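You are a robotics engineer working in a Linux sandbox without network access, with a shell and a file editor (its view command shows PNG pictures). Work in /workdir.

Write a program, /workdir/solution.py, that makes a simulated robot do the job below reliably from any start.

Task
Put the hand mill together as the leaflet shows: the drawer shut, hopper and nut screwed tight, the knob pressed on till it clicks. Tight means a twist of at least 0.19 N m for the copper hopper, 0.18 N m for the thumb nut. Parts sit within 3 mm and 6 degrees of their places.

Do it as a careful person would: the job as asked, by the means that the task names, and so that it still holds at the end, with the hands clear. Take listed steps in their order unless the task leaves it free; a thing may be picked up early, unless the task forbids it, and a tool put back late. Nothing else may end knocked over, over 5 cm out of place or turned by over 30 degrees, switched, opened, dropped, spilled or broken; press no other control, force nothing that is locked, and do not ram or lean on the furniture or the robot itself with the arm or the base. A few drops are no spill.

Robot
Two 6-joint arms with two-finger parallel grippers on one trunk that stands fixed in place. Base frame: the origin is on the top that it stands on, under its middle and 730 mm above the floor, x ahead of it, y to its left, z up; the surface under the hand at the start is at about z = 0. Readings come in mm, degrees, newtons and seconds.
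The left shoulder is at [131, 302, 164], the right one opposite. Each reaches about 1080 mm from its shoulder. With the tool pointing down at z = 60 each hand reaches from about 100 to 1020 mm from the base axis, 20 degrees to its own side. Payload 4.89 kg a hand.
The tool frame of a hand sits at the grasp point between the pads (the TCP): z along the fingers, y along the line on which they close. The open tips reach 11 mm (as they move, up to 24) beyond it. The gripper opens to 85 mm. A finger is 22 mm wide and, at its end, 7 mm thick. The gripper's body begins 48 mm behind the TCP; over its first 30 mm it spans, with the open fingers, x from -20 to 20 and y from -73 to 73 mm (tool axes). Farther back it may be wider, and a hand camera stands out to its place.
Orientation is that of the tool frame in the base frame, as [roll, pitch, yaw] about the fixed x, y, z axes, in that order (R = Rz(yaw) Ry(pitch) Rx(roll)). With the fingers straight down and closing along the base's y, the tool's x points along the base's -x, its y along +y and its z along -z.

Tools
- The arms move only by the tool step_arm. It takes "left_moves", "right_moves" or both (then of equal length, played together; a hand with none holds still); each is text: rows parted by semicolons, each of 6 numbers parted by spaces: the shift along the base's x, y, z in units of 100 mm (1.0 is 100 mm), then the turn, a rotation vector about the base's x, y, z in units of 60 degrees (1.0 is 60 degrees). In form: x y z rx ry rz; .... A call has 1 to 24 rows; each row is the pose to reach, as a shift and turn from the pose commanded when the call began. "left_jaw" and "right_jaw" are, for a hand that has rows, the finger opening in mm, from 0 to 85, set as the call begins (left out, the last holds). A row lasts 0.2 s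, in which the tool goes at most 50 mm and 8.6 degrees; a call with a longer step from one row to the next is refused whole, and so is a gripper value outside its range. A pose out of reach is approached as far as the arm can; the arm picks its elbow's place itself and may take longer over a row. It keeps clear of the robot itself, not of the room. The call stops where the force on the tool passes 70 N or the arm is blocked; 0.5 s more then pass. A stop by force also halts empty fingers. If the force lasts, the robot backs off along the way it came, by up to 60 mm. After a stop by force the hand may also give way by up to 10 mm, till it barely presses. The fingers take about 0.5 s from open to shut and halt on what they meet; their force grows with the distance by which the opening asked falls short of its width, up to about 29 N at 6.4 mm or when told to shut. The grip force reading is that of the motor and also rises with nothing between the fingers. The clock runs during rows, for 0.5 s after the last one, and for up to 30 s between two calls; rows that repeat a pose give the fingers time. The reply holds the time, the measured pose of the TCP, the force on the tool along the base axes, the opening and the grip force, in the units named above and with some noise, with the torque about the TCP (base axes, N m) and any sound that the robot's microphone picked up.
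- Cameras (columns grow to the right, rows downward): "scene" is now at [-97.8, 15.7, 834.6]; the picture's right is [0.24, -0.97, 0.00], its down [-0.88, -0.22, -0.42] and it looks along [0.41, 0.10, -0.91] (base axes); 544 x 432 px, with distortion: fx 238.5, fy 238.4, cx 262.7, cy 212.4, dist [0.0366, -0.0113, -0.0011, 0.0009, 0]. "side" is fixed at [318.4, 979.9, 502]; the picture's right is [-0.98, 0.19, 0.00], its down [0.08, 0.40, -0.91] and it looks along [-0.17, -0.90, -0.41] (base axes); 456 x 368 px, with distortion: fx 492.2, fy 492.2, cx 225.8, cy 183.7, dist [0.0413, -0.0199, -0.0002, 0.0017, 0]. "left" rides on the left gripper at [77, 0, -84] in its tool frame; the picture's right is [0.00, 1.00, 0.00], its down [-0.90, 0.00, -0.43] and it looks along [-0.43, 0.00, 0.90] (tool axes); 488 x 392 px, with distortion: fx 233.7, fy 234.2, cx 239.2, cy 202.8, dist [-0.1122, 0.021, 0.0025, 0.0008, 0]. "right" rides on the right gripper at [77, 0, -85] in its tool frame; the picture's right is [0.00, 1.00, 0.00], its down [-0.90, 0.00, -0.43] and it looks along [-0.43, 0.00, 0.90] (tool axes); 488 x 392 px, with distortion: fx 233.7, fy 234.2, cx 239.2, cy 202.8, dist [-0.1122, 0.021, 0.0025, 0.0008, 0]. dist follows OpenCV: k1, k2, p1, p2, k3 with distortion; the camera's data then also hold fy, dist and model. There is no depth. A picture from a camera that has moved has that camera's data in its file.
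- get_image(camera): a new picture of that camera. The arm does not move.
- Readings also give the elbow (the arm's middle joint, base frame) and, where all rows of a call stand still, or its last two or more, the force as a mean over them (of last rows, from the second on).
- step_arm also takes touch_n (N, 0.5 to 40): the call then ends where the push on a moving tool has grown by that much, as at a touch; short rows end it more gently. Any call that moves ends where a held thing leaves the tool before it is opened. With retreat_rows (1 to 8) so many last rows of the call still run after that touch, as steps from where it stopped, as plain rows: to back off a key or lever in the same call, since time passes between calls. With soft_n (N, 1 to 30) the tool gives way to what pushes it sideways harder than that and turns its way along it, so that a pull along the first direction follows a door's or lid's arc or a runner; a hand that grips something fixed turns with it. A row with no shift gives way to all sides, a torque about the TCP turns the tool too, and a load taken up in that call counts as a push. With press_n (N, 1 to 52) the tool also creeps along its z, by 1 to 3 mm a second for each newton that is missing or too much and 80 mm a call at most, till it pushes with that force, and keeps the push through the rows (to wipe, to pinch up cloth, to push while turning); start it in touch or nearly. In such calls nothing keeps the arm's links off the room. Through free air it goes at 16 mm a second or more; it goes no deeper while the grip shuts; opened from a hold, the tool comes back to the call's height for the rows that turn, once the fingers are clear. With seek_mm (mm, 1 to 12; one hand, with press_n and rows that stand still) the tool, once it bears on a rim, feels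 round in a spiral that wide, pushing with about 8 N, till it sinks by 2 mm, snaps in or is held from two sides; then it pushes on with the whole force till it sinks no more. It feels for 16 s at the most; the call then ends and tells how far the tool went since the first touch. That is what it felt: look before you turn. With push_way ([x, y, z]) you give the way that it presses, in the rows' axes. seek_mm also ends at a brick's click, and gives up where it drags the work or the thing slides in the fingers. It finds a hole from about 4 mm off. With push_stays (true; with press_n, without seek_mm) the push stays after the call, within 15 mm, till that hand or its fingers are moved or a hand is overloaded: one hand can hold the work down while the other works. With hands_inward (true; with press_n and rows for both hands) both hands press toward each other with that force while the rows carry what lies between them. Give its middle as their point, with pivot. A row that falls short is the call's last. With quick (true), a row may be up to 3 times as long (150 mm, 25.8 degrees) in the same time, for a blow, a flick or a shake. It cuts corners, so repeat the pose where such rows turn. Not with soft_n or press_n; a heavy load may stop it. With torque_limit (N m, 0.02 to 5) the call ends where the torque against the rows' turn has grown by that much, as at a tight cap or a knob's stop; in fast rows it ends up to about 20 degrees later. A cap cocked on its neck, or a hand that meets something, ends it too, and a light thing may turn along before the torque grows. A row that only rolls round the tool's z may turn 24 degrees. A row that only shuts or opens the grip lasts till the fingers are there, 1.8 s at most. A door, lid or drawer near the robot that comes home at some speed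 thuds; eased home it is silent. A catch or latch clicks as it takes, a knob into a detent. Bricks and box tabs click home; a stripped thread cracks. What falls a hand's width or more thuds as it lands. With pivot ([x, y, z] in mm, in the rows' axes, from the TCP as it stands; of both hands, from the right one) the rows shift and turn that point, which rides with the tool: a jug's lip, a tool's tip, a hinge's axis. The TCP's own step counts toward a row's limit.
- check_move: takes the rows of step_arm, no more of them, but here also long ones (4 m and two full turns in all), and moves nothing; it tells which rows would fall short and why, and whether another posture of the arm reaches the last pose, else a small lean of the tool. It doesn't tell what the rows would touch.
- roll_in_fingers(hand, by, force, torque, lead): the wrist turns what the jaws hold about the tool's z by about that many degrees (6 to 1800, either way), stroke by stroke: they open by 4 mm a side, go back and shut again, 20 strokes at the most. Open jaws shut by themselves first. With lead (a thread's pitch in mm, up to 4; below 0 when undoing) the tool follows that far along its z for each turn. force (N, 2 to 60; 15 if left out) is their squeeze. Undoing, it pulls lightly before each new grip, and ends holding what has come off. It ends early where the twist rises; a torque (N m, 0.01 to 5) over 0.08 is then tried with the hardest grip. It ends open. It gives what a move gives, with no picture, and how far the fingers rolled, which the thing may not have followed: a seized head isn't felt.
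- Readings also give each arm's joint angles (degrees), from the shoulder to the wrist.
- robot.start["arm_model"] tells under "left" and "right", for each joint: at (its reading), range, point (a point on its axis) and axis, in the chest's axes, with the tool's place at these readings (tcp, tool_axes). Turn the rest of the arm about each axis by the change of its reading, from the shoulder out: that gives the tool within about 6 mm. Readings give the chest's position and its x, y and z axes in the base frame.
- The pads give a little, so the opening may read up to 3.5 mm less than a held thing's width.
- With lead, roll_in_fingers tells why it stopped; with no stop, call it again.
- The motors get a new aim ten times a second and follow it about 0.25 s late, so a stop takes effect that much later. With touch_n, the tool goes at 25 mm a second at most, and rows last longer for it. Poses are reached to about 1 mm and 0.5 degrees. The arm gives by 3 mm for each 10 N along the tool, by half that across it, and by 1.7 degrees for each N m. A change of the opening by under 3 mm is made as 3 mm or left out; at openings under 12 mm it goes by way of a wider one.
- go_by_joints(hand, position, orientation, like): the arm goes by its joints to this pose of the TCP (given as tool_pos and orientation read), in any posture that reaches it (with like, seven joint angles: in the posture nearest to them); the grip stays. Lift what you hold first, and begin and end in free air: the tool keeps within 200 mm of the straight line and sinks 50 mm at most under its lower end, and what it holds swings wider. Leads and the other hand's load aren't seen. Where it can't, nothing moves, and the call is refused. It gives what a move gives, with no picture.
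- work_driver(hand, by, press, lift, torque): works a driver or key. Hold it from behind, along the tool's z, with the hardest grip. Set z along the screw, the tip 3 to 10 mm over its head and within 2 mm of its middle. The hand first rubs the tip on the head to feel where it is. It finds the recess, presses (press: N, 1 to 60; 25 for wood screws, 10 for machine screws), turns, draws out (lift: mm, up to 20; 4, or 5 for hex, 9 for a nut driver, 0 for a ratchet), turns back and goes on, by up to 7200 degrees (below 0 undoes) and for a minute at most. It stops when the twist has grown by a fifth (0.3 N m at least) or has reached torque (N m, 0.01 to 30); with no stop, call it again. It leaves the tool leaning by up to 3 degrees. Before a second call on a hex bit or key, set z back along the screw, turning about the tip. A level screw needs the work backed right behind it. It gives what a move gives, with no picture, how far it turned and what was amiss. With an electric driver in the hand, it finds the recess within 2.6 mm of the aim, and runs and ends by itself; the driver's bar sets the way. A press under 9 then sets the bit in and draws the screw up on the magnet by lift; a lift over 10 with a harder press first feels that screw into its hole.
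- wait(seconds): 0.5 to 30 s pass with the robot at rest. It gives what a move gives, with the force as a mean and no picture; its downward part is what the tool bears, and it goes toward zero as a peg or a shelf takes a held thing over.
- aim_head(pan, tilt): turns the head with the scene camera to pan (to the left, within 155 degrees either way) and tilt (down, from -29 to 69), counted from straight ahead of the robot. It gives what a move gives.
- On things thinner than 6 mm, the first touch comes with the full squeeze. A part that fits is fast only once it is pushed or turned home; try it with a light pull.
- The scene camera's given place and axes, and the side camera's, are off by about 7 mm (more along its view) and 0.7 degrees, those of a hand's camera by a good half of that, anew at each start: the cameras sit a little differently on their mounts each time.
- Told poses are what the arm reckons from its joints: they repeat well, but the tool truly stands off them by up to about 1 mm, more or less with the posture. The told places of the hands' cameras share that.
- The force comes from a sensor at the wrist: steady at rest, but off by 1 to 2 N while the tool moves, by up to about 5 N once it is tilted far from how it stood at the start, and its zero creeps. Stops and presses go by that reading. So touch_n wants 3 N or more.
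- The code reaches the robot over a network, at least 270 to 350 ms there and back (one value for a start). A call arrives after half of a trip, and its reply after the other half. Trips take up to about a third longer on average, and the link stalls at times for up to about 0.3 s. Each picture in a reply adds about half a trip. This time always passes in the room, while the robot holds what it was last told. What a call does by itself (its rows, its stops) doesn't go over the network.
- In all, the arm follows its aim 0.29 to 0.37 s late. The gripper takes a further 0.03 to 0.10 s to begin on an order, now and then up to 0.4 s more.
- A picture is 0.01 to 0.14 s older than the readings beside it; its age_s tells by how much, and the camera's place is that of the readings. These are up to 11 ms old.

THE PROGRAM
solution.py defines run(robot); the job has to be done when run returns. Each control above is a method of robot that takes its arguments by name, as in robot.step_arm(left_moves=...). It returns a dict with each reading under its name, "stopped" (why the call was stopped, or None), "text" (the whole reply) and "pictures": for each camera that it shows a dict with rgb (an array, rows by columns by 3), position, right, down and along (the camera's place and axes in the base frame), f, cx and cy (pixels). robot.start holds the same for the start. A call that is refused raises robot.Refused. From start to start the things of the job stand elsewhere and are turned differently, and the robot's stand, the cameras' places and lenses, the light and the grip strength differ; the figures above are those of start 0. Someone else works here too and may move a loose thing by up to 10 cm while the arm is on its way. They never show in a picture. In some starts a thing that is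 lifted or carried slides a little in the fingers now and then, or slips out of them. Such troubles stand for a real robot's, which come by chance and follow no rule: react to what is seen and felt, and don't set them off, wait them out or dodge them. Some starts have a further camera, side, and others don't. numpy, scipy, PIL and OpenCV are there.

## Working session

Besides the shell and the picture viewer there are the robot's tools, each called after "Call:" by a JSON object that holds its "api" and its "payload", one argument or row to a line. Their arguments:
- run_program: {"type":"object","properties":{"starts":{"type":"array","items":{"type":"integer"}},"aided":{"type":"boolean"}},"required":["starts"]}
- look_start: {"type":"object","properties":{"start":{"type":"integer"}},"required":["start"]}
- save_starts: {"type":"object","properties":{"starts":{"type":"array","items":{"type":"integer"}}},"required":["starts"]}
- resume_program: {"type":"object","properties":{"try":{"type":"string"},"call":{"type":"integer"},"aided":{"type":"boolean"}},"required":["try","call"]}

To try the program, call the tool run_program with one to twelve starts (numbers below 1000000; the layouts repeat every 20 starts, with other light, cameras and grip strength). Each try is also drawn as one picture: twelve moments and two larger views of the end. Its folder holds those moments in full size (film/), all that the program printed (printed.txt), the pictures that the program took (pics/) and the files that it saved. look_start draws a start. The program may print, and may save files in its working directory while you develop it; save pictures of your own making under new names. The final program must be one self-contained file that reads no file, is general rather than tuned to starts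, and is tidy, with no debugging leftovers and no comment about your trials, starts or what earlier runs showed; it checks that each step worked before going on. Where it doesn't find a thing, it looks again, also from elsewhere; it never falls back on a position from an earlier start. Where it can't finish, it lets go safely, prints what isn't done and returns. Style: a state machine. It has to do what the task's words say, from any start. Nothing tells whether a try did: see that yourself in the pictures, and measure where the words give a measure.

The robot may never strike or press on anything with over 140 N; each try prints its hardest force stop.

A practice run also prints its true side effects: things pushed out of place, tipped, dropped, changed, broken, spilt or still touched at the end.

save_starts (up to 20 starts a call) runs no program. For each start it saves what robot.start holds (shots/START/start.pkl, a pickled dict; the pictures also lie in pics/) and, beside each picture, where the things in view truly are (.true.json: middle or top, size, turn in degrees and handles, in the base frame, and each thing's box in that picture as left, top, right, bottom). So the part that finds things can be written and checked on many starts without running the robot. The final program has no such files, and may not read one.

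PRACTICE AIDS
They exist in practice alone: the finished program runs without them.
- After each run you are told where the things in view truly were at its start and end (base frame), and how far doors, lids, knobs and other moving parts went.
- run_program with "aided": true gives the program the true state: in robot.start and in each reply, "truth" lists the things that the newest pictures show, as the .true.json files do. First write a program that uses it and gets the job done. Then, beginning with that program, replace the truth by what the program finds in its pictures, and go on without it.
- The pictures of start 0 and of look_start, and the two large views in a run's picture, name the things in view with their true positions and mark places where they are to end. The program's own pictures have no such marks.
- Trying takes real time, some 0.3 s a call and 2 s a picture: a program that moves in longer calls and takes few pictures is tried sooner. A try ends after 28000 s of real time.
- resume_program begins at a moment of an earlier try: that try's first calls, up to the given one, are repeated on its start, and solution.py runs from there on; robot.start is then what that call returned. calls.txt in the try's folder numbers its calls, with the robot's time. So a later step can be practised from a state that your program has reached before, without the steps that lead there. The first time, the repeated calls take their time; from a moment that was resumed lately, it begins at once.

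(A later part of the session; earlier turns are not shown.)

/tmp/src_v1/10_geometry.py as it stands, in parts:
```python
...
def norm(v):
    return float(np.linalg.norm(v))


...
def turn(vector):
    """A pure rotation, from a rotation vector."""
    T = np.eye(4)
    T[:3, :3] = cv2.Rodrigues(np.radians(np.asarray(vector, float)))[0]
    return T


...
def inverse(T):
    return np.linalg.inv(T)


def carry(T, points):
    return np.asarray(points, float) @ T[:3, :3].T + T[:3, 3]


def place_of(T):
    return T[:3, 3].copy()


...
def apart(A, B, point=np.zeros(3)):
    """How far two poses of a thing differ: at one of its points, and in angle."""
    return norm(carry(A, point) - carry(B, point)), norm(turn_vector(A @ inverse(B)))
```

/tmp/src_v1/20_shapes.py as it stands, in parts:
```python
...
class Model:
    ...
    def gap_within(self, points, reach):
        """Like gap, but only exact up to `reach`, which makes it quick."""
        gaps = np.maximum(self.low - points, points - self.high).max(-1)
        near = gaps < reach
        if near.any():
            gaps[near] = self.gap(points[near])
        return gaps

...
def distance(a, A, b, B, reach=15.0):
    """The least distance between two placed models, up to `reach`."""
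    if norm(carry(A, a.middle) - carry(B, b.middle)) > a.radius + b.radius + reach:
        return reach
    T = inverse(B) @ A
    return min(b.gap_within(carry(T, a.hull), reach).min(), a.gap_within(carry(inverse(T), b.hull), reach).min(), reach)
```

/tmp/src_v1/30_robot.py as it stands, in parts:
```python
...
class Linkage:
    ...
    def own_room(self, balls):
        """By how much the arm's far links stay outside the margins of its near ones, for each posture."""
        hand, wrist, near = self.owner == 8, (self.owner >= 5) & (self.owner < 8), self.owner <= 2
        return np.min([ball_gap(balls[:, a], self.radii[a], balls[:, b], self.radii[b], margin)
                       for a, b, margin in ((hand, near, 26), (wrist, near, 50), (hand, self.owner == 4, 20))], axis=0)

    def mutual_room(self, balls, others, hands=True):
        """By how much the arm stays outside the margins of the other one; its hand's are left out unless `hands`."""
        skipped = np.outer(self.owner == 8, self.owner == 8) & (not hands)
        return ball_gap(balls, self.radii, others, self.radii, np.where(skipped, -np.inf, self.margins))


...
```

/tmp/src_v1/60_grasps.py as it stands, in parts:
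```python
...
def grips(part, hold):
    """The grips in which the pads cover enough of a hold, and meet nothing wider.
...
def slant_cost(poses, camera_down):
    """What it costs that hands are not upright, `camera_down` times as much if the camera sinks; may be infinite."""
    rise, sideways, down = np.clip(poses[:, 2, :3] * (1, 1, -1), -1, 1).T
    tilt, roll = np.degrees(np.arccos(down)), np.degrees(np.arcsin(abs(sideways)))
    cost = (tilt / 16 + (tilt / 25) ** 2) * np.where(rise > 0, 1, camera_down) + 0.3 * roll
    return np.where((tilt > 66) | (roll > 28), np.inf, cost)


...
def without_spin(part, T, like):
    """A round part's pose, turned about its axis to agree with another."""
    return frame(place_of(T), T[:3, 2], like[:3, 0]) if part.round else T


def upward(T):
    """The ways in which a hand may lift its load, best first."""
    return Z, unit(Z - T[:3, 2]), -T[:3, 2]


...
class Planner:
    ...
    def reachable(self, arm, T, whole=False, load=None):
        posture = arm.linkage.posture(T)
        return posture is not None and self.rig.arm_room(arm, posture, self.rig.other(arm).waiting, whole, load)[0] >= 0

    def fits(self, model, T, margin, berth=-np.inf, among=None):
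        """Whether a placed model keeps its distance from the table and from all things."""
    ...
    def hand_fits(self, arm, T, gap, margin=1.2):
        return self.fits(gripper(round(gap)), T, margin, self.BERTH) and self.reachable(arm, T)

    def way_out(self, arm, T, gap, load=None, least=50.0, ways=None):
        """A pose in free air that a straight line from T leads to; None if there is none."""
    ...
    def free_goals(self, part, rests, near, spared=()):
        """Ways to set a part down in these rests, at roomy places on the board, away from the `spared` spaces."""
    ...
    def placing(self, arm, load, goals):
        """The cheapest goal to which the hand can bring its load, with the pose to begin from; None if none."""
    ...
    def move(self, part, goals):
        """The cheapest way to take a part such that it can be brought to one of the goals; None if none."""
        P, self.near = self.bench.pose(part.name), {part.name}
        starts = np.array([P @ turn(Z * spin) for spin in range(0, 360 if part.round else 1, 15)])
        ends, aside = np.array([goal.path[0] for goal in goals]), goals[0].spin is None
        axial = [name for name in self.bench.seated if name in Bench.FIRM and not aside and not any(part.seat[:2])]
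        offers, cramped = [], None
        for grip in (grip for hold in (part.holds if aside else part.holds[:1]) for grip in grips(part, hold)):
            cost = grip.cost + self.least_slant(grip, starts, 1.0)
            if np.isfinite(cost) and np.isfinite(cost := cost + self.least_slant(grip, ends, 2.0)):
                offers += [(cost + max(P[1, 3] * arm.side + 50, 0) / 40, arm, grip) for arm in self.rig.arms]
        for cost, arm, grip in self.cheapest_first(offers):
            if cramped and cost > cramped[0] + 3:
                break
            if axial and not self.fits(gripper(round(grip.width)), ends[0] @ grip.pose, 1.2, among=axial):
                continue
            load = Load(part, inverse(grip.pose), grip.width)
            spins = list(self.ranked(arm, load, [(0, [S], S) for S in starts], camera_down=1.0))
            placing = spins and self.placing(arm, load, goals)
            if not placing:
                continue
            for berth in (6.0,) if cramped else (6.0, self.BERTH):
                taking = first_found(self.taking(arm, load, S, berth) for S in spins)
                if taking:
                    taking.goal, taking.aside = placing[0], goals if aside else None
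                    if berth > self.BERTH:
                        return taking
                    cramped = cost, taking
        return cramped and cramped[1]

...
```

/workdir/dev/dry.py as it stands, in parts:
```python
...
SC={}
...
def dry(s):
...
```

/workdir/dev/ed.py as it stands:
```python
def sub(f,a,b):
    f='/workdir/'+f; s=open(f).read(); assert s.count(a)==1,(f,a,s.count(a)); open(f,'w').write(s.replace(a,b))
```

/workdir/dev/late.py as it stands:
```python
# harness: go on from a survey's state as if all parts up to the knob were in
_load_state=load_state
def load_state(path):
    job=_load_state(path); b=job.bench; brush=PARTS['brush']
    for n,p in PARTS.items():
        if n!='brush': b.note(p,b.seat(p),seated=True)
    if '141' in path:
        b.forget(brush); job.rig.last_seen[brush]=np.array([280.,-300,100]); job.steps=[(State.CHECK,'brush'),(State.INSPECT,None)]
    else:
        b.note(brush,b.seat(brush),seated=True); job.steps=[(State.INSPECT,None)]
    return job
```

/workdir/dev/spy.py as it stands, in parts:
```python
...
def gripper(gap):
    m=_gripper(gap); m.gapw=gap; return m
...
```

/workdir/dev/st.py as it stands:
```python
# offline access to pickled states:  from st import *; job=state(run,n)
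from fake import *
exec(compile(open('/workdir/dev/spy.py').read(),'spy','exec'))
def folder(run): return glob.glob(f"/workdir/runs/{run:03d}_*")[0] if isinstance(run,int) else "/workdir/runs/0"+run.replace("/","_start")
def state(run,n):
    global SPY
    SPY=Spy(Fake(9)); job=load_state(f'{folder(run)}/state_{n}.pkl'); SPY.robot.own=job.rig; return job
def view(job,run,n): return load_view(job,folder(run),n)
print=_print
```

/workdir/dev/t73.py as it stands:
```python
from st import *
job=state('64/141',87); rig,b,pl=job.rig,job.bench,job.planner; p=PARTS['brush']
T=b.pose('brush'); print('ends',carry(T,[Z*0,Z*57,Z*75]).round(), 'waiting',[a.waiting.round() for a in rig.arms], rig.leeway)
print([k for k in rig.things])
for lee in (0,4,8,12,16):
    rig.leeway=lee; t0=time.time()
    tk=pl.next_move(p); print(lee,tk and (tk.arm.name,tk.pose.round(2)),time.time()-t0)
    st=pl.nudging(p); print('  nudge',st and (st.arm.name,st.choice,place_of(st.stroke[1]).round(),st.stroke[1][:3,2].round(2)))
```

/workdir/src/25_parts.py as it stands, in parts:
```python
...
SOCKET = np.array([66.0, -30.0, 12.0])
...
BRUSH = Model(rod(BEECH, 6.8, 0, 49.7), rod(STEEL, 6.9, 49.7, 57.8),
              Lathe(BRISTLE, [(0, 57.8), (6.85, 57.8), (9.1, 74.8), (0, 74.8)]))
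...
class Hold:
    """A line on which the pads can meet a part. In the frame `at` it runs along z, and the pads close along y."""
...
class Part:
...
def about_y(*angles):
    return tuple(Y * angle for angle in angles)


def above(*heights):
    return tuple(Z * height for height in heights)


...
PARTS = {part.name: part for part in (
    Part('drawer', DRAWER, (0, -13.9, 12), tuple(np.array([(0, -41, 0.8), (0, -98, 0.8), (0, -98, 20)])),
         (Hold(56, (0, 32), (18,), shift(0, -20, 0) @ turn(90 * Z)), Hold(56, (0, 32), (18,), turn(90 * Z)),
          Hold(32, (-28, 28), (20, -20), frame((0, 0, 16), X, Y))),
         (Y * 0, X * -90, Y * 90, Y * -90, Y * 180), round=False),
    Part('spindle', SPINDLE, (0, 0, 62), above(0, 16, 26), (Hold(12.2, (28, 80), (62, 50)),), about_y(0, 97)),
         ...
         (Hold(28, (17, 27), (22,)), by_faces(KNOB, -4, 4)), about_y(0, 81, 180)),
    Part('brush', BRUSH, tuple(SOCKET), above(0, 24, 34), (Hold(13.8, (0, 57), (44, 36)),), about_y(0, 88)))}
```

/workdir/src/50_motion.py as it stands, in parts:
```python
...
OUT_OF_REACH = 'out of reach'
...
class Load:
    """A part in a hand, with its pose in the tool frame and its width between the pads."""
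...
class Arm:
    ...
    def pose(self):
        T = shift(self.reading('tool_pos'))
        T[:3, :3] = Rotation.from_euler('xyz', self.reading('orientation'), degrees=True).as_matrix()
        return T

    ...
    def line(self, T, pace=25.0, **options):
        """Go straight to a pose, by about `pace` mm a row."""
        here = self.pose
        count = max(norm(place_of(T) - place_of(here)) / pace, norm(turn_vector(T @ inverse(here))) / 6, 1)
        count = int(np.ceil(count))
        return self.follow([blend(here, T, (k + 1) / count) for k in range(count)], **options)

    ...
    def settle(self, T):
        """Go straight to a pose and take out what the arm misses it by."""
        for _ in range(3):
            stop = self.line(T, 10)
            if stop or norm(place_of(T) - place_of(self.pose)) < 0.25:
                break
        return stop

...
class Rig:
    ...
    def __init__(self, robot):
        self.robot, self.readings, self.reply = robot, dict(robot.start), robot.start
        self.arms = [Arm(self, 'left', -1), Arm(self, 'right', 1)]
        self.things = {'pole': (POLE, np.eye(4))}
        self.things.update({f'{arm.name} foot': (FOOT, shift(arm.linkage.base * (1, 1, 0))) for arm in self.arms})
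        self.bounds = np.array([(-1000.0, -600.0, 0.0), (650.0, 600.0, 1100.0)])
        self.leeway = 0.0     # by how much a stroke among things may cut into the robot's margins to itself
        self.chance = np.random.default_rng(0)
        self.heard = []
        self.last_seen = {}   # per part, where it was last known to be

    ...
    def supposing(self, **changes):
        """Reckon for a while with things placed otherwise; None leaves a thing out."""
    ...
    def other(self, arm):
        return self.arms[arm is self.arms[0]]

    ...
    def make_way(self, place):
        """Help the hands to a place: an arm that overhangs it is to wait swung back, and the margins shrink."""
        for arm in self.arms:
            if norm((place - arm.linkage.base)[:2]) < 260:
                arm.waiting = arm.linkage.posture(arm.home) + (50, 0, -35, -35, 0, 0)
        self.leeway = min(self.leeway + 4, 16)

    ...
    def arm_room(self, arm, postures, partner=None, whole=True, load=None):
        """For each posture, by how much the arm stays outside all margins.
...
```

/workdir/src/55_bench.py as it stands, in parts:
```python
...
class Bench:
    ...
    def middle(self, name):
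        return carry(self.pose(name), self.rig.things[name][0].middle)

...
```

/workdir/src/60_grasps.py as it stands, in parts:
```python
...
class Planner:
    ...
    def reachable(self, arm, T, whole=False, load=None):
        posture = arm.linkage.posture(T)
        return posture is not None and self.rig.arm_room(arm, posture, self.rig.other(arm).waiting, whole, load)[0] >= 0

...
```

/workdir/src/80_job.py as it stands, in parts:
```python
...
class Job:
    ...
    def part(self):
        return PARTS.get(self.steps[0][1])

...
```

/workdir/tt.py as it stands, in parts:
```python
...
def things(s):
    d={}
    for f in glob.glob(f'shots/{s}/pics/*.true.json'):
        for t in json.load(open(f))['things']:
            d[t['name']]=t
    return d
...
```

```bash
cd /workdir/dev; python3 - <<'E'
from ed import sub
sub('src/25_parts.py', """    Part('brush', BRUSH, tuple(SOCKET), above(0, 24, 34), (Hold(13.8, (0, 57), (44, 36)),), about_y(0, 88)))}""",
"""    Part('brush', BRUSH, tuple(SOCKET), above(0, 24, 34),
         (Hold(13.8, (0, 57), (44, 36)), Hold(13.8, (0, 57), (22, 10))), about_y(0, 88)))}""")
sub('src/50_motion.py', """        self.chance = np.random.default_rng(0)
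""", """        self.shunned = []     # places at which the robot has lately shied from itself
        self.chance = np.random.default_rng(0)
""")
sub('src/50_motion.py', """        self.leeway = 0
        for arm in self.arms:""", """        self.leeway, self.shunned = 0, []
        for arm in self.arms:""")
sub('src/60_grasps.py', """        posture = arm.linkage.posture(T)
        return posture is not None and self.rig.arm_room(arm, posture, self.rig.other(arm).waiting""",
"""        if any(norm(place_of(T) - place) < 12 for place in self.rig.shunned):
            return False
        posture = arm.linkage.posture(T)
        return posture is not None and self.rig.arm_room(arm, posture, self.rig.other(arm).waiting""")
E
grep -n "def enter" -A6 ../src/70_hands.py; sed -i 's/job.rig.__dict__.setdefault(.leeway.,0);/& job.rig.__dict__.setdefault("shunned",[]);/' spy.py; export OMP_NUM_THREADS=1 OPENBLAS_NUM_THREADS=1; timeout 500 python3 t73.py
```

```text
18:    def enter(self, arm, T):
19-        """Go straight to a pose among things, stopping at any touch."""
20-        stop = arm.line(T, pace=6, touch_n=6) or arm.settle(T)
21-        if stop:
22-            raise Hitch(f'the {arm.name} hand met something: {stop}')
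23-
24-    def feel(self, arm, T, way, beyond=2.0, force=4):
ends [[ 183. -375.    7.]
 [ 130. -353.    9.]
 [ 114. -346.    9.]] waiting [array([-10., -19.,  95.,  76.,  90., -10.]), array([ 40., -19.,  60.,  41.,  90., -10.])] 4
['pole', 'left foot', 'right foot', 'board', 'stand', 'leaflet -1', 'leaflet 1', 'drawer', 'spindle', 'ring', 'hopper', 'lid', 'collar', 'crank', 'nut', 'knob', 'brush']
0 None 9.80080771446228
  nudge ('left', (array([54.,  0.,  0.]), True), array([ 132., -338.,   31.]), array([-0.77, -0.  , -0.64]))
4 None 11.182719469070435
  nudge ('left', (array([54.,  0.,  0.]), True), array([ 132., -338.,   31.]), array([-0.77, -0.  , -0.64]))
8 None 12.220472812652588
  nudge ('left', (array([ 0., 60.,  0.]), False), array([ 157., -381.,   28.]), array([-0.  , -0.57, -0.82]))
12 None 16.009821891784668
  nudge ('left', (array([30.  , 51.96,  0.  ]), True), array([ 120., -335.,   36.]), array([-0.29, -0.5 , -0.82]))
16 None 18.777329206466675
  nudge ('left', (array([54.,  0.,  0.]), True), array([ 132., -347.,   31.]), array([-0.77, -0.  , -0.64]))
```

```bash
cd /workdir/dev; cat > t76.py <<'E'
from st import *
import collections
job=state('64/141',87); rig,b,pl=job.rig,job.bench,job.planner; p=PARTS['brush']; P=b.pose('brush'); pl.near={'brush'}
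print('foot gap',distance(p.model,P,*rig.things['right foot'],reach=50))
rig.leeway=int(sys.argv[1])
C=collections.Counter(); ok=[]
for g in grips(p,p.holds[1]):
  for spin in range(0,360,15):
    S=P@turn(Z*spin); T=S@g.pose
    if not np.isfinite(slant_cost(T[None],1)[0]): continue
    load=Load(p,inverse(g.pose),g.width)
    for arm in rig.arms:
        if arm.linkage.posture(T) is None: C[arm.name,'ik']+=1; continue
        if not pl.reachable(arm,T): C[arm.name,'reach']+=1; continue
        if not pl.fits(gripper(22),T,1.2,2.5): C[arm.name,'fits']+=1; continue
        with rig.supposing(brush=None):
            if not pl.hand_fits(arm,T,13.8): C[arm.name,'closes']+=1; continue
            if pl.way_out(arm,T,13.8,load,ways=upward(T)) is None: C[arm.name,'lift']+=1; continue
        if pl.way_out(arm,T,22,least=70) is None: C[arm.name,'clear']+=1; continue
        C[arm.name,'ok']+=1; ok.append((arm,load,T))
print(C)
for arm,load,T in ok[:12]:
    r=[]
    for rests in (p.rests[:1],(p.rests[1],-p.rests[1])):
        r.append(bool(pl.placing(arm,load,pl.free_goals(p,rests,b.middle('brush')))))
    print(arm.name,place_of(T).round(),T[:3,2].round(2),r)
E
export OMP_NUM_THREADS=1 OPENBLAS_NUM_THREADS=1; python3 t76.py 4 > /tmp/a.txt & python3 t76.py 16; wait; cat /tmp/a.txt
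```

```text
foot gap 6.873602550279941
Counter({('right', 'ik'): 1565, ('left', 'reach'): 1468, ('left', 'ik'): 517, ('right', 'reach'): 382, ('right', 'fits'): 373, ('left', 'fits'): 335})
foot gap 6.873602550279941
Counter({('right', 'ik'): 1565, ('left', 'reach'): 1550, ('right', 'reach'): 684, ('left', 'ik'): 517, ('left', 'fits'): 253, ('right', 'fits'): 71})
```

```bash
cd /workdir/dev; cat > t77.py <<'E'
from st import *
import collections
job=state('64/141',87); rig,b,pl=job.rig,job.bench,job.planner; p=PARTS['brush']; P=b.pose('brush'); pl.near={'brush'}
rows=[]
for g in grips(p,p.holds[1]):
  for spin in range(0,360,15):
    S=P@turn(Z*spin); T=S@g.pose
    if not np.isfinite(slant_cost(T[None],1)[0]): continue
    low=carry(T,gripper(22).hull)[:,2].min()
    if low<1.2: continue
    for arm in rig.arms:
        q=arm.linkage.posture(T)
        if q is None: continue
        balls,_=arm.linkage.balls(q); o=rig.other(arm).linkage.balls(rig.other(arm).waiting)[0]
        own,mut=arm.linkage.own_room(balls)[0],arm.linkage.mutual_room(balls,o,False)[0]
        room=rig.arm_room(arm,q,rig.other(arm).waiting,False)[0]
        rows.append((room,arm.name,place_of(T).round(),T[:3,2].round(2),round(own),round(mut),{n:round(d,1) for n in rig.things if (d:=distance(gripper(22),T,*rig.things[n],reach=5))<4}))
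rows.sort(key=lambda r:-r[0])
for r in [r for r in rows if r[1]=='left'][:14]+[r for r in rows if r[1]=='right'][:6]: print(round(r[0]),*r[1:])
E
export OMP_NUM_THREADS=1 OPENBLAS_NUM_THREADS=1; python3 t77.py
```

```text
0 left [ 176. -367.   30.] [-0.1  -0.16 -0.98] 110 -2 {}
0 left [ 176. -367.   30.] [-0.1  -0.16 -0.98] 110 -2 {}
-1 left [ 178. -374.   29.] [-0.46  0.27 -0.85] 122 3 {}
-1 left [ 178. -374.   29.] [-0.46  0.27 -0.85] 122 -5 {}
-2 left [ 169. -364.   30.] [-0.26 -0.09 -0.96] 119 -2 {}
-2 left [ 169. -364.   30.] [-0.26 -0.09 -0.96] 119 -2 {}
-8 left [ 165. -363.   30.] [-0.1  -0.16 -0.98] 110 -12 {'right foot': np.float64(1.5)}
-8 left [ 165. -363.   30.] [-0.1  -0.16 -0.98] 110 -12 {'right foot': np.float64(1.5)}
-8 left [ 172. -366.   30.] [ 0.06 -0.22 -0.97] 99 -12 {'right foot': np.float64(-0.8)}
-8 left [ 172. -366.   30.] [ 0.06 -0.22 -0.97] 99 -12 {'right foot': np.float64(-0.8)}
-16 left [ 174. -373.   29.] [-0.32  0.21 -0.92] 115 -18 {}
-16 left [ 174. -373.   29.] [-0.32  0.21 -0.92] 115 1 {}
-18 left [ 161. -361.   30.] [ 0.06 -0.22 -0.97] 99 -22 {'right foot': np.float64(-8.4)}
-18 left [ 161. -361.   30.] [ 0.06 -0.22 -0.97] 99 -22 {'right foot': np.float64(-8.4)}
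-42 right [ 178. -374.   29.] [-0.46  0.27 -0.85] -46 290 {}
-56 right [ 178. -374.   29.] [-0.46  0.27 -0.85] -60 290 {}
```

```bash
cd /workdir/dev; cat > t78.py <<'E'
from st import *
job=state('64/141',87); rig,b,pl=job.rig,job.bench,job.planner; p=PARTS['brush']; P=b.pose('brush'); pl.near={'brush'}
rows=[]
for g in grips(p,p.holds[1]):
  for spin in range(0,360,15):
    S=P@turn(Z*spin); T=S@g.pose
    if not np.isfinite(slant_cost(T[None],1)[0]): continue
    low=carry(T,gripper(22).hull)[:,2].min()
    for arm in rig.arms:
        q=arm.linkage.posture(T)
        if q is None: continue
        L=arm.linkage; balls,_=L.balls(q); o=rig.other(arm).linkage.balls(rig.other(arm).waiting)[0]
        own,mut=L.own_room(balls)[0],L.mutual_room(balls,o,False)[0]
        mv=(L.owner>=2)&(L.owner<8)
        th={n:(round(d.min()),int(L.owner[mv][d.argmin()])) for n,(m,TT) in rig.things.items() if (d:=(m.gap_within(carry(inverse(TT),balls[:,mv]),100)-L.radii[mv])[0]).min()<14}
        rows.append((low,min(own,mut),arm.name,place_of(T).round(),T[:3,2].round(2),T[:3,0].round(1),th,round(g.cost)))
for name in ('left','right'):
    R=[r for r in rows if r[2]==name and r[0]>-1.5 and r[1]>-25]; R.sort(key=lambda r:-r[1])
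    for r in R[:22]: print('%.1f %.0f'%r[:2],*r[2:])
E
export OMP_NUM_THREADS=1 OPENBLAS_NUM_THREADS=1; python3 t78.py
```

```text
-0.6 10 left [ 183. -370.   28.] [-0.41 -0.02 -0.91] [-0.8  0.4  0.4] {'pole': (14, 3)} 11
-0.6 10 left [ 183. -370.   28.] [-0.41 -0.02 -0.91] [ 0.8 -0.4 -0.4] {'pole': (14, 3)} 11
-0.6 10 left [ 184. -377.   27.] [-0.46  0.27 -0.85] [ 0.8 -0.3 -0.5] {'pole': (11, 2)} 12
1.1 8 left [ 180. -369.   29.] [-0.26 -0.09 -0.96] [ 0.9 -0.4 -0.2] {'pole': (8, 3)} 9
1.1 8 left [ 180. -369.   29.] [-0.26 -0.09 -0.96] [-0.9  0.4  0.2] {'pole': (8, 3)} 9
1.0 7 left [ 181. -376.   28.] [-0.32  0.21 -0.92] [ 0.9 -0.3 -0.4] {'pole': (-3, 3)} 11
-0.3 7 left [ 180. -369.   28.] [-0.55  0.06 -0.83] [ 0.7 -0.4 -0.5] {} 16
-0.3 7 left [ 180. -369.   28.] [-0.55  0.06 -0.83] [-0.7  0.4  0.5] {} 16
-1.0 6 left [ 179. -369.   28.] [-0.41 -0.02 -0.91] [ 0.8 -0.4 -0.4] {'pole': (12, 3)} 10
-1.0 6 left [ 179. -369.   28.] [-0.41 -0.02 -0.91] [-0.8  0.4  0.4] {'pole': (12, 3)} 10
-1.1 6 left [ 180. -370.   27.] [-0.67  0.13 -0.73] [ 0.6 -0.4 -0.7] {} 12
-1.1 6 left [ 180. -370.   27.] [-0.67  0.13 -0.73] [-0.6  0.4  0.7] {} 12
-0.2 6 left [ 180. -375.   27.] [-0.46  0.27 -0.85] [ 0.8 -0.3 -0.5] {'pole': (10, 2)} 13
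0.1 4 left [ 176. -368.   29.] [-0.41 -0.02 -0.91] [ 0.8 -0.4 -0.4] {'pole': (12, 3)} 15
0.1 4 left [ 176. -368.   29.] [-0.41 -0.02 -0.91] [-0.8  0.4  0.4] {'pole': (12, 3)} 15
-0.0 4 left [ 176. -367.   28.] [-0.26 -0.09 -0.96] [-0.9  0.4  0.2] {'pole': (8, 3)} 8
-0.0 4 left [ 176. -367.   28.] [-0.26 -0.09 -0.96] [ 0.9 -0.4 -0.2] {'pole': (8, 3)} 8
1.4 3 left [ 178. -374.   29.] [-0.46  0.27 -0.85] [ 0.8 -0.3 -0.5] {'pole': (9, 2)} 16
0.7 3 left [ 177. -374.   28.] [-0.32  0.21 -0.92] [ 0.9 -0.3 -0.4] {'pole': (-5, 3)} 10
-1.1 2 left [ 176. -374.   26.] [-0.46  0.27 -0.85] [ 0.8 -0.3 -0.5] {'pole': (9, 2)} 11
0.6 2 left [ 173. -366.   29.] [-0.26 -0.09 -0.96] [ 0.9 -0.4 -0.2] {'pole': (8, 3)} 9
0.6 2 left [ 173. -366.   29.] [-0.26 -0.09 -0.96] [-0.9  0.4  0.2] {'pole': (8, 3)} 9
-1.3 -10 right [ 186. -377.   23.] [-0.71  0.35 -0.61] [-0.6  0.2  0.8] {} 14
-0.4 -12 right [ 185. -377.   22.] [-0.8   0.37 -0.47] [-0.5  0.1  0.9] {} 14
-0.9 -12 right [ 183. -376.   25.] [-0.59  0.31 -0.74] [ 0.7 -0.2 -0.7] {} 13
-0.8 -14 right [ 182. -376.   24.] [-0.71  0.35 -0.61] [-0.6  0.2  0.8] {} 14
-1.0 -15 right [ 181. -375.   24.] [-0.71  0.35 -0.61] [-0.6  0.2  0.8] {} 11
-1.1 -16 right [ 179. -375.   25.] [-0.59  0.31 -0.74] [ 0.7 -0.2 -0.7] {} 13
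0.6 -18 right [ 178. -374.   27.] [-0.59  0.31 -0.74] [ 0.7 -0.2 -0.7] {} 12
-1.2 -19 right [ 177. -374.   21.] [-0.8   0.37 -0.47] [-0.5  0.1  0.9] {} 10
-1.1 -20 right [ 180. -370.   27.] [-0.67  0.13 -0.73] [-0.6  0.4  0.7] {} 12
-0.9 -21 right [ 175. -373.   24.] [-0.71  0.35 -0.61] [-0.6  0.2  0.8] {} 11
0.1 -22 right [ 174. -372.   22.] [-0.8   0.37 -0.47] [-0.5  0.1  0.9] {} 11
-0.4 -24 right [ 172. -372.   26.] [-0.59  0.31 -0.74] [ 0.7 -0.2 -0.7] {} 12
-0.4 -24 right [ 171. -371.   24.] [-0.71  0.35 -0.61] [-0.6  0.2  0.8] {} 12
```

```bash
cd /workdir/dev; grep -n "^def frame" -A10 ../src/10_geometry.py; python3 - <<'E'
from ed import sub
sub('src/60_grasps.py', """        P, self.near = self.bench.pose(part.name), {part.name}
        starts =""", """        self.near = {part.name}
        P = without_spin(part, self.bench.pose(part.name), turn(Y * -89.9))   # so that grips on a lying part are level
        starts =""")
sub('src/70_hands.py', """        stop = arm.line(T, pace=6, touch_n=6) or arm.settle(T)
        if stop:
""", """        stop = arm.line(T, pace=6, touch_n=6) or arm.settle(T)
        if stop == OUT_OF_REACH:
            self.rig.shunned.append(place_of(arm.pose))
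        if stop:
""")
E
export OMP_NUM_THREADS=1 OPENBLAS_NUM_THREADS=1; timeout 500 python3 t73.py
```

```text
59:def frame(origin, z, x):
60-    """The pose with this z axis whose x axis lies nearest to x."""
61-    z = unit(z)
62-    y = np.cross(z, x)
63-    y = unit(y if norm(y) > 1e-6 else np.cross(z, np.roll(z, 1) + 0.1))
64-    T = shift(origin)
65-    T[:3, :3] = np.column_stack([np.cross(y, z), y, z])
66-    return T
67-
68-
69-def inverse(T):
ends [[ 183. -375.    7.]
 [ 130. -353.    9.]
 [ 114. -346.    9.]] waiting [array([-10., -19.,  95.,  76.,  90., -10.]), array([ 40., -19.,  60.,  41.,  90., -10.])] 4
['pole', 'left foot', 'right foot', 'board', 'stand', 'leaflet -1', 'leaflet 1', 'drawer', 'spindle', 'ring', 'hopper', 'lid', 'collar', 'crank', 'nut', 'knob', 'brush']
0 ('left', array([[  -0.92,    0.36,   -0.13,  176.62],
       [   0.38,    0.9 ,   -0.23, -365.59],
       [   0.03,   -0.26,   -0.97,   29.32],
       [   0.  ,    0.  ,    0.  ,    1.  ]])) 2.6533010005950928
  nudge ('left', (array([30.  , 51.96,  0.  ]), True), array([ 120., -335.,   36.]), array([-0.29, -0.5 , -0.82]))
4 ('left', array([[  -0.92,    0.36,   -0.13,  176.62],
       [   0.38,    0.9 ,   -0.23, -365.59],
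       [   0.03,   -0.26,   -0.97,   29.32],
       [   0.  ,    0.  ,    0.  ,    1.  ]])) 2.7882840633392334
  nudge ('left', (array([30.  , 51.96,  0.  ]), True), array([ 120., -335.,   36.]), array([-0.29, -0.5 , -0.82]))
8 ('left', array([[   0.92,   -0.36,   -0.13,  176.62],
       [  -0.38,   -0.9 ,   -0.23, -365.59],
       [  -0.03,    0.26,   -0.97,   29.32],
       [   0.  ,    0.  ,    0.  ,    1.  ]])) 0.9717786312103271
  nudge ('left', (array([30.  , 51.96,  0.  ]), True), array([ 120., -335.,   36.]), array([-0.29, -0.5 , -0.82]))
12 ('left', array([[  -0.92,    0.36,   -0.13,  165.55],
       [   0.38,    0.9 ,   -0.23, -360.98],
       [   0.03,   -0.26,   -0.97,   29.74],
       [   0.  ,    0.  ,    0.  ,    1.  ]])) 0.8936178684234619
  nudge ('left', (array([30.  , 51.96,  0.  ]), True), array([ 120., -335.,   36.]), array([-0.29, -0.5 , -0.82]))
16 ('left', array([[   0.92,   -0.36,   -0.13,  165.55],
       [  -0.38,   -0.9 ,   -0.23, -360.98],
       [  -0.03,    0.26,   -0.97,   29.74],
       [   0.  ,    0.  ,    0.  ,    1.  ]])) 0.9269955158233643
  nudge ('left', (array([ 0., 60.,  0.]), False), array([ 157., -381.,   28.]), array([-0.  , -0.57, -0.82]))
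```

```bash
cd /workdir/dev; python3 - <<'E'
from ed import sub
sub('src/60_grasps.py', "if any(norm(place_of(T) - place) < 12 for place in self.rig.shunned):", "if any(max(apart(T, shunned)) < 15 for shunned in self.rig.shunned):")
sub('src/70_hands.py', "self.rig.shunned.append(place_of(arm.pose))", "self.rig.shunned.append(arm.pose)")
sub('src/50_motion.py', "# places at which the robot has lately shied from itself", "# poses of a hand at which the robot has lately shied from itself")
sub('src/50_motion.py', '''        """Help the hands to a place: an arm that overhangs it is to wait swung back, and the margins shrink."""
        for arm in self.arms:
            if norm((place - arm.linkage.base)[:2]) < 260:
                arm.waiting = arm.linkage.posture(arm.home) + (50, 0, -35, -35, 0, 0)
''', '''        """Help the hands to a place: margins shrink, and every other time an arm that overhangs it waits swung back."""
        for arm in self.arms:
            usual = arm.linkage.posture(arm.home)
            swing = norm((place - arm.linkage.base)[:2]) < 260 and np.allclose(arm.waiting, usual)
            arm.waiting = usual + swing * np.array([50, 0, -35, -35, 0, 0])
''')
E
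cd ..; EXTRA=dev/late.py ./go 63/141 65
```

```text
RESUME='/workdir/runs/063_start141/state_65.pkl'
```

Call:
{"api": "resume_program", "payload": {
  "try": "062_start141",
  "call": 508,
  "aided": true
}}

```text
start 141: the program ran to its end; ended at 1598 s after 118 calls; force stops 0; side effects: none; picture: runs/066_start141/film.png
truly, at the start (base frame, mm): hand mill stand middle [350.0, -50.0, 50.0], turned -90.0 degrees; spice drawer middle [302.0, 100.0, 30.0], turned -90.0 degrees; cone spindle middle [357.0, 346.0, 10.0], turned 172.0 degrees; grinding ring middle [424.0, 240.0, 24.0], turned 11.0 degrees; hopper lid middle [477.0, -227.0, 21.0], turned 20.0 degrees; setting collar middle [341.0, -365.0, 14.0], turned -48.0 degrees; mill crank middle [350.0, -192.0, 23.0], turned -54.0 degrees; mill brush middle [290.0, -318.0, 51.0], turned -90.0 degrees; copper hopper middle [430.0, 100.0, 42.0], turned -90.0 degrees; thumb nut middle [448.0, -348.0, 21.0], turned -36.0 degrees; crank knob middle [198.0, -282.0, 13.0], turned 127.0 degrees; lunch jar leaflet middle [627.0, 170.0, 133.0], turned -90.0 degrees; hand mill leaflet middle [627.0, -270.0, 133.0], turned -90.0 degrees; blue board middle [350.0, -50.0, 6.0], turned -90.0 degrees
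truly, at the end (base frame, mm): hand mill stand middle [349.0, -50.0, 50.0], turned -90.0 degrees; spice drawer middle [346.0, -49.0, 42.0], turned -90.0 degrees; hopper lid middle [364.0, -50.0, 143.0], turned 54.0 degrees; setting collar middle [365.0, -49.0, 158.0], turned 61.0 degrees; mill crank middle [364.0, -87.0, 174.0], turned -90.0 degrees; mill brush middle [334.0, -116.0, 63.0], turned 169.0 degrees; copper hopper middle [364.0, -50.0, 110.0], turned -98.0 degrees; thumb nut middle [364.0, -49.0, 181.0], turned -171.0 degrees; crank knob middle [364.0, -127.0, 188.0], turned -124.0 degrees; hand mill leaflet middle [627.0, -270.0, 133.0], turned -90.0 degrees; lunch jar leaflet middle [627.0, 170.0, 133.0], turned -90.0 degrees
Hitch: no hand can take the brush
Hitch: there is no way to set the brush down
Hitch: the left arm finds no way
END #183 t 1598 cpu 40
```

```bash
cd /workdir; cp dev/sol_v3.py.txt solution.py; d=$(ls -d runs/*_start141 | tail -1); echo $d; grep -v "^  File\|^Traceback\|^    state\|^    return\|^    r=f\|^    raise\|^    self\.\|^$\|^ *~\|^ *\^\|#0 note" $d/log.txt | cut -c1-200 | head -60
```

```text
runs/066_start141
[FIND brush] #65 t 1283 cpu 0
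    search {'brush': 0.57}
    #72 note brush [148.3, -360.4, 8.2] err [0.3, -0.4, 0.2] tilt 88/88 sc 0.57 0.60 0.57
    #76 note brush [148.4, -359.8, 8.1] err [0.4, 0.2, 0.1] tilt 88/88 sc 0.74 0.66 0.65
[TAKE brush] #76 t 1318 cpu 5
    plan None
    #90 note brush [148.6, -360.4, 8.1] err [0.6, -0.4, 0.1] tilt 88/88 sc 0.22 0.62 0.62
Hitch: no hand can take the brush
[RECOVER brush] #90 t 1364 cpu 15
[TAKE brush] #90 t 1364 cpu 15
    plan ('brush', 'left', 'lean', -32, 'open', 35.8, 'aside')
    #94 refit brush True err [0.5, -0.4, 0.1] tilt 88/88 sc 0.50
      #100 step_arm left {'left_jaw': 0.0} at [179.1, -373.7, 28.5] F [0.3, 0.7, 1.1]: None | gap 14.0 grip 23.2
    #101 take True gap 14.0
[SET brush] #101 t 1396 cpu 19
    #108 load brush moved [12.8, 23.0] err [3.5, -3.3, 3.3] tilt 111/121 sc 0.13 0.55 0.09
Hitch: there is no way to set the brush down
[RECOVER brush] #109 t 1411 cpu 19
    #116 load brush moved [0.1, 0.1] err [-2.9, -0.3, 4.1] tilt 88/98 sc 0.43 0.32 0.40
    bring spin None lean -55 gap 14.0
      #118 step_arm left {'touch_n': 4} at [315.1, -269.3, 37.1] F [-0.3, 1.1, 2.6]: stopped in row 18 (left hand): the force on the tool changed by as muc | 
    #118 feel short -17.9
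    #118 note brush [270.1, -269.4, 20.2]
[FIND brush] #120 t 1438 cpu 20
    search {'brush': 0.67}
    #129 note brush [273.2, -269.3, 20.1] err [0.2, -0.3, 0.1] tilt 88/88 sc 0.67 0.67 0.66
    #136 note brush [273.5, -269.4, 20.2] err [0.5, -0.4, 0.2] tilt 88/88 sc 0.11 0.72 0.71
[TAKE brush] #136 t 1485 cpu 25
    plan ('brush', 'left', 'lean', -28, 'open', 35.8, '')
    #144 note brush [273.9, -269.2, 20.0] err [0.9, -0.2, 0.0] tilt 88/88 sc 0.09 0.58 0.58
[TAKE brush] #144 t 1508 cpu 27
    plan ('brush', 'left', 'lean', -28, 'open', 35.8, '')
    #146 refit brush True err [0.9, -0.3, 0.0] tilt 88/88 sc 0.61
      #151 step_arm left {'left_jaw': 0.0} at [260.9, -269.1, 40.6] F [-0.8, -0.6, 0.0]: None | gap 14.0 grip 23.3
    #152 take True gap 14.0
[SET brush] #152 t 1526 cpu 28
    #158 load brush moved [0.1, 0.3] err [0.1, 0.6, -1.1] tilt 0/1 sc 0.13 0.08 0.17
    #158 mill left True [364.2, -50.2] -90.1 err [0.2, -0.2, -0.2] tilt 0/0 yaw -0.1 sc 0.72
    bring spin 0.0 lean 60 gap 14.0
      #169 step_arm left {'touch_n': 4} at [333.7, -135.8, 75.5] F [1.4, 0.3, 1.3]: stopped in row 19 (left hand): the force on the tool changed by as muc | 
    #169 feel short 0.3
    #169 note brush [333.7, -115.8, 61.8] seated off 0.5
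[CHECK brush] #171 t 1558 cpu 29
    #172 mill left True [364.3, -50.4] -90.1 err [0.3, -0.4, -0.2] tilt 0/0 yaw -0.1 sc 0.69
    #172 note brush [333.8, -116.5, 61.8] seated off 0.4 err [-0.2, -0.5, -1.2] tilt 1/0 sc 0.24 0.23 0.23
Done: put the brush in
[INSPECT None] #172 t 1558 cpu 29
Hitch: the left arm finds no way
[RECOVER None] #172 t 1558 cpu 35
[INSPECT None] #172 t 1558 cpu 35
    #180 mill right True [364.4, -50.0] -90.1 err [0.4, 0.0, -0.2] tilt 0/0 yaw -0.1 sc 0.72
    #180 note drawer [347.0, -49.7, 41.3] seated off 0.3 err [1.0, -0.7, -0.7] tilt 0/0 yaw -0.2 sc 0.50 0.49 0.51
    #180 note hopper [364.3, -49.9, 109.8] seated off 0.1 err [0.3, 0.1, -0.2] tilt 0/0 sc 0.51 0.50 0.51
    #180 note lid [364.3, -49.9, 142.8] seated off 0.1 err [0.3, 0.1, -0.2] tilt 0/0 sc 0.65 0.64 0.65
    #180 note crank [364.1, -87.7, 173.9] seated off 0.1 err [0.1, -0.7, -0.1] tilt 0/0 yaw -0.4 sc 0.58 0.59 0.59
    #180 note nut [364.4, -49.7, 180.7] seated off 0.2 err [0.4, -0.7, -0.3] tilt 0/0 sc 0.55 0.55 0.55
    #180 note knob [363.8, -127.3, 188.2] seated off 0.6 err [-0.2, -0.3, 0.2] tilt 0/0 sc 0.44 0.41 0.43
    #180 note brush [333.8, -116.1, 61.7] seated off 0.3 err [-0.2, -0.1, -1.3] tilt 1/0 sc 0.47 0.47 0.48
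Done: look the mill over
[LEAVE ] #180 t 1584 cpu 40
```

```bash
cd /workdir; EXTRA=dev/late.py ./go 63/158 63
```

```text
RESUME='/workdir/runs/063_start158/state_63.pkl'
```

Call:
{"api": "resume_program", "payload": {
  "try": "062_start158",
  "call": 507,
  "aided": true
}}

```text
start 158: the program ran to its end; ended at 1345 s after 31 calls; force stops 0; side effects: none; picture: runs/067_start158/film.png
truly, at the start (base frame, mm): hand mill stand middle [300.0, -100.0, 50.0], turned -90.0 degrees; spice drawer middle [252.0, 50.0, 30.0], turned -90.0 degrees; cone spindle middle [399.0, 208.0, 67.0], turned -70.0 degrees; grinding ring middle [272.0, 174.0, 24.0], turned -80.0 degrees; hopper lid middle [437.0, -303.0, 19.0], turned -79.0 degrees; setting collar middle [438.0, -373.0, 13.0], turned 30.0 degrees; mill crank middle [295.0, -273.0, 23.0], turned -90.0 degrees; mill brush middle [240.0, -368.0, 51.0], turned -90.0 degrees; copper hopper middle [389.0, 107.0, 42.0], turned 177.0 degrees; thumb nut middle [160.0, -338.0, 15.0], turned -101.0 degrees; crank knob middle [187.0, -260.0, 28.0], turned 65.0 degrees; lunch jar leaflet middle [577.0, 120.0, 133.0], turned -90.0 degrees; hand mill leaflet middle [578.0, -336.0, 133.0], turned -90.0 degrees; blue board middle [300.0, -100.0, 6.0], turned -90.0 degrees
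truly, at the end (base frame, mm): hand mill stand middle [299.0, -100.0, 50.0], turned -90.0 degrees; spice drawer middle [296.0, -101.0, 42.0], turned -90.0 degrees; cone spindle middle [314.0, -100.0, 129.0], turned 84.0 degrees; grinding ring middle [315.0, -100.0, 92.0], turned -97.0 degrees; hopper lid middle [314.0, -100.0, 143.0], turned -44.0 degrees; setting collar middle [315.0, -100.0, 158.0], turned -136.0 degrees; mill crank middle [314.0, -138.0, 174.0], turned -91.0 degrees; mill brush middle [283.0, -166.0, 63.0], turned -175.0 degrees; copper hopper middle [314.0, -100.0, 110.0], turned 161.0 degrees; thumb nut middle [314.0, -100.0, 181.0], turned 110.0 degrees; crank knob middle [313.0, -178.0, 188.0], turned 101.0 degrees; hand mill leaflet middle [578.0, -336.0, 133.0], turned -90.0 degrees; lunch jar leaflet middle [577.0, 120.0, 133.0], turned -90.0 degrees
END #94 t 1345 cpu 11
```

```bash
cd /workdir; cp dev/sol_v3.py.txt solution.py; d=$(ls -d runs/*_start158 | tail -1); echo $d; grep -v "^  File\|^Traceback\|^    state\|^    return\|^    r=f\|^    raise\|^    self\.\|^$\|^ *~\|^ *\^\|#0 note" $d/log.txt | cut -c1-200 | head -60
```

```text
runs/067_start158
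[INSPECT None] #63 t 1272 cpu 1
    #69 mill right True [314.6, -100.2] -90.2 err [0.6, -0.1, -0.2] tilt 0/0 yaw -0.2 sc 0.71
    #69 note drawer [297.3, -100.5, 41.3] seated off 0.4 err [1.3, 0.5, -0.7] tilt 0/0 yaw -0.1 sc 0.51 0.49 0.51
    #69 note hopper [314.6, -100.1, 109.7] seated off 0.1 err [0.6, -0.1, -0.3] tilt 0/0 sc 0.61 0.62 0.61
    #69 note lid [314.4, -100.1, 142.7] seated off 0.2 err [0.4, -0.1, -0.3] tilt 0/0 sc 0.67 0.67 0.67
    #69 note crank [315.9, -138.1, 173.8] seated off 0.0 err [-0.1, -1.1, -0.2] tilt 0/0 yaw -0.1 sc 0.48 0.48 0.48
    #69 note nut [314.5, -100.0, 180.6] seated off 0.2 err [0.5, -1.0, -0.4] tilt 0/0 sc 0.54 0.54 0.54
    #69 note knob [317.0, -177.7, 188.2] seated off 0.5 err [-0.0, -0.7, 0.2] tilt 0/0 sc 0.42 0.41 0.43
    #69 note brush [283.8, -166.2, 61.4] seated off 0.1 err [0.8, -0.2, -1.6] tilt 1/0 sc 0.49 0.49 0.49
Done: look the mill over
[AIM crank] #69 t 1287 cpu 6
    #70 mill right True [314.6, -99.7] -90.5 err [0.6, 0.4, -0.2] tilt 0/0 yaw -0.5 sc 0.71
    #70 note crank [315.6, -137.7, 173.5] seated off 0.0 err [-0.4, -0.7, -0.5] tilt 1/0 yaw -0.6 sc 0.64 0.66 0.66
    #72 mill right True [314.3, -100.2] -90.3 err [0.3, -0.1, -0.2] tilt 0/0 yaw -0.3 sc 0.67
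    #72 note crank [317.2, -138.1, 173.5] seated off 0.0 err [1.2, -1.1, -0.5] tilt 1/0 yaw 2.3 sc 0.19 0.21 0.21
    #82 note crank [313.1, -138.2, 173.5] seated off 0.0
    #82 note knob [308.3, -177.5, 188.2] seated off 3.6
[AIM crank] #84 t 1318 cpu 8
    #85 mill right True [314.4, -99.8] -90.2 err [0.4, 0.3, -0.2] tilt 0/0 yaw -0.2 sc 0.68
    #85 NOT in mill crank sc 0.04 0.19 0.19
    #92 mill right True [314.5, -100.3] -90.3 err [0.5, -0.2, -0.2] tilt 0/0 yaw -0.3 sc 0.70
    #92 note crank [314.1, -138.3, 173.5] seated off 0.0 err [0.1, -0.3, -0.5] tilt 1/0 yaw 0.4 sc 0.51 0.51 0.51
Done: turn the crank to its place
[LEAVE ] #92 t 1337 cpu 11
END #94 t 1345 cpu 11
```

```bash
cd /workdir; cd dev; tail -5 dry.py; export OMP_NUM_THREADS=1 OPENBLAS_NUM_THREADS=1; cat > t79.py <<'E'
from dry import *
for s in list(SC)[int(sys.argv[1])::2]: dry(s)
E
timeout 550 python3 t79.py 0 > /tmp/a.txt 2>&1 & timeout 550 python3 t79.py 1 > /tmp/b.txt 2>&1; wait; cat /tmp/a.txt /tmp/b.txt | cut -c1-330
```

```text
        if time.time()-t0>6: row[-1]+=' t%.0f'%(time.time()-t0)
    print(s,'|'.join(row),flush=True)
if __name__=='__main__':
    t0=time.time(); print({n:[len(grips(p,h)) for h in p.holds] for n,p in PARTS.items()},'t%.0f'%(time.time()-t0))
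    for s in sys.argv[1:] or SC: dry(s)
start1 dra l 0>0|[r]|spi l -37>60|rin l 20>20|hop l 0>0|[r]|lid r 0>0|col r -33>10|dir 60|cra r 10>10|nut r 0>0|[l]|[r]|kno(aside) r 17>9|kno r -21>60|[r]|bru r 30>30
start20 dra l 0>0|[l]|spi l 30>30|rin l 8>30|hop l 0>0|[l]|lid r 0>0|col r -8>30|dir 60|cra(aside) l 0>0|cra l 10>10|nut r 0>0|[l]|[l]|kno r -51>30|[l]|bru r 30>30
start22 col(aside) r 0>0|dra l 0>0|[r]|spi l -37>60|rin l 20>20|hop l 0>0|[r]|lid r 15>-10|col r 0>0|dir 60|cra r 0>0|nut r 0>0|[l]|[r]|kno(aside) r 1>1|kno r -25>60|[r]|bru r 30>30
start24 dra l 0>0|[l]|spi l 0>0|rin l 20>20|hop l -1>20|[l]|lid r 0>0|col r 0>0|dir 60|cra l 10>10|nut r 0>0|[l]|[l]|kno(aside) r 15>1|kno r -25>60|[r]|bru r 30>30
start26 dra l 0>0|[l]|spi l 0>0|rin l 20>20|hop l 0>0|[l]|lid r 0>0|col r 0>0|dir 60|cra r 0>0|nut(aside) r -33>60|nut r -30>60|[l]|[l]|kno r 0>0|[r]|bru r 30>30
start28 lid(aside) r 0>0|nut(aside) r 0>0|dra l 0>0|[r]|spi l 0>0|rin l 20>20|hop l 0>0|[l]|lid r 0>0|col r 56>10|dir 60|cra l 10>10|nut r 0>0|[l]|[l]|kno r -10>-10|[l]|bru r 30>30
start39 dra l 0>0|[l]|spi r 0>0|rin l 20>20|hop l 0>0|[r]|lid r 0>0|col r 0>0|dir 60|cra r 10>10|nut r 0>0|[l]|[l]|kno r 0>0|[r]|bru r 30>30
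start37 lid(aside) r 0>0|cra(aside) r 0>0|dra l 0>0|[r]|spi r 0>0|rin l 20>20|hop l 0>0|[r]|lid l 0>0|col r 0>0|dir 60|cra l 10>10|nut r 0>0|[l]|[r]|kno r 0>0|[r]|bru r 30>30
start33 dra l 0>0|[r]|spi l -37>60|rin l 20>20|hop l 0>0|[r]|lid r 0>0|col r 0>0|dir 60|cra r 0>0|bru(aside) r 10>10|nut l 50>50|[l]|[r]|kno r 0>0|[r]|bru l 30>30
start29 dra l 0>0|[l]|spi l 10>10|rin l 20>20|hop l 0>0|[l]|lid r 0>0|col r 10>10|dir 60|cra r 0>0|nut r 0>0|[l]|[l]|kno r 0>0|[r]|bru r 30>30
start12 dra l 0>0|[r]|spi l 0>0|rin l 20>20|hop l 0>0|[r]|lid r 0>0|col r 0>0|dir 60|cra r 0>0|nut r 0>0|[l]|[r]|kno r 0>0|[r]|bru r 30>30
start14 dra l 0>0|[r]|spi(aside) r 43>43|spi l -37>60 t9|rin l 20>20|hop l 0>0|[r]|lid r 0>0|col r 12>50|dir 60|cra(aside) r 0>0|cra l 10>10|nut(aside) r -15>40|nut r 0>0|[l]|[r]|kno r 0>0|[r]|bru r 20>20
start21 dra l 0>0|[r]|spi l -37>60|rin l 20>20|hop l 0>0|[r]|lid r 0>0|col r 54>10|dir 60|cra r 10>10|nut r 0>0|[l]|[r]|kno(aside) r 17>9|kno r -25>60|[r]|bru r 30>30
start23 dra l 0>0|[l]|spi l 30>30|rin l 20>20|hop l 0>0|[l]|lid r 0>0|col r 6>-30|dir 60|cra r 10>10|nut r 0>0|[l]|[l]|kno r 0>0|[l]|bru r 30>30
start25 dra l 0>0|[r]|spi(aside) l 15>3|spi r -37>60|rin l 20>20|hop l 0>0|[r]|lid r 0>0|col r 0>0|dir 60|cra r 10>10|nut(aside) l 60>-30|nut l -33>60|[l]|[r]|kno r 10>10|[r]|bru r 20>20
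start27 kno(aside) l 0>0|dra l 0>0|[l]|spi l 40>40|rin l 20>20|hop l 0>0|[l]|lid r 0>0|col r 53>10|dir 60|cra r 0>0|nut r 30>30|[l]|[l]|kno r 0>0|[r]|bru r 30>30
start30 dra l 0>0|[l]|spi l 0>0|rin l 20>20|hop l 0>0|[r]|lid r 0>0|col r 20>40|dir 60|cra r 0>0|nut r 10>10|[l]|[r]|kno r -25>60|[r]|bru r 30>30
start38 dra l 0>0|[r]|spi l 0>0|rin l 20>20|hop l 0>0|[r]|lid r 17>-10|col r 16>-20|dir 60|cra r 10>10|kno(aside) r 10>10|nut(aside) r 44>-10|nut r 30>-60|[l]|[r] t7|kno r 0>0|[r]|bru r 20>20
start36 dra l 0>0|[l]|spi(aside) r -43>-43|spi l -37>60|rin l 20>20|hop l 0>0|[l]|lid r 0>0|col r 0>0|dir 60|cra r 10>10|nut r 0>0|[l]|[l]|kno r -41>40|[l]|bru r 30>30
start31 dra l 0>0|[l]|spi l 0>0|rin l 20>20|hop l 0>0|[l]|lid r 0>0|col r 0>0|dir 60|cra r 10>10|nut r -10>-10|[l]|[l]|kno(aside) r 1>1|kno r -25>60|[l]|bru r 30>30
start15 dra l 0>0|[l]|spi l 5>-40|rin l 20>20|hop l 0>0|[l]|lid r 0>0|col r -7>30|dir 60|cra r 0>0|nut r 0>0|[l]|[l]|kno r 0>0|[l]|bru r 30>30
```

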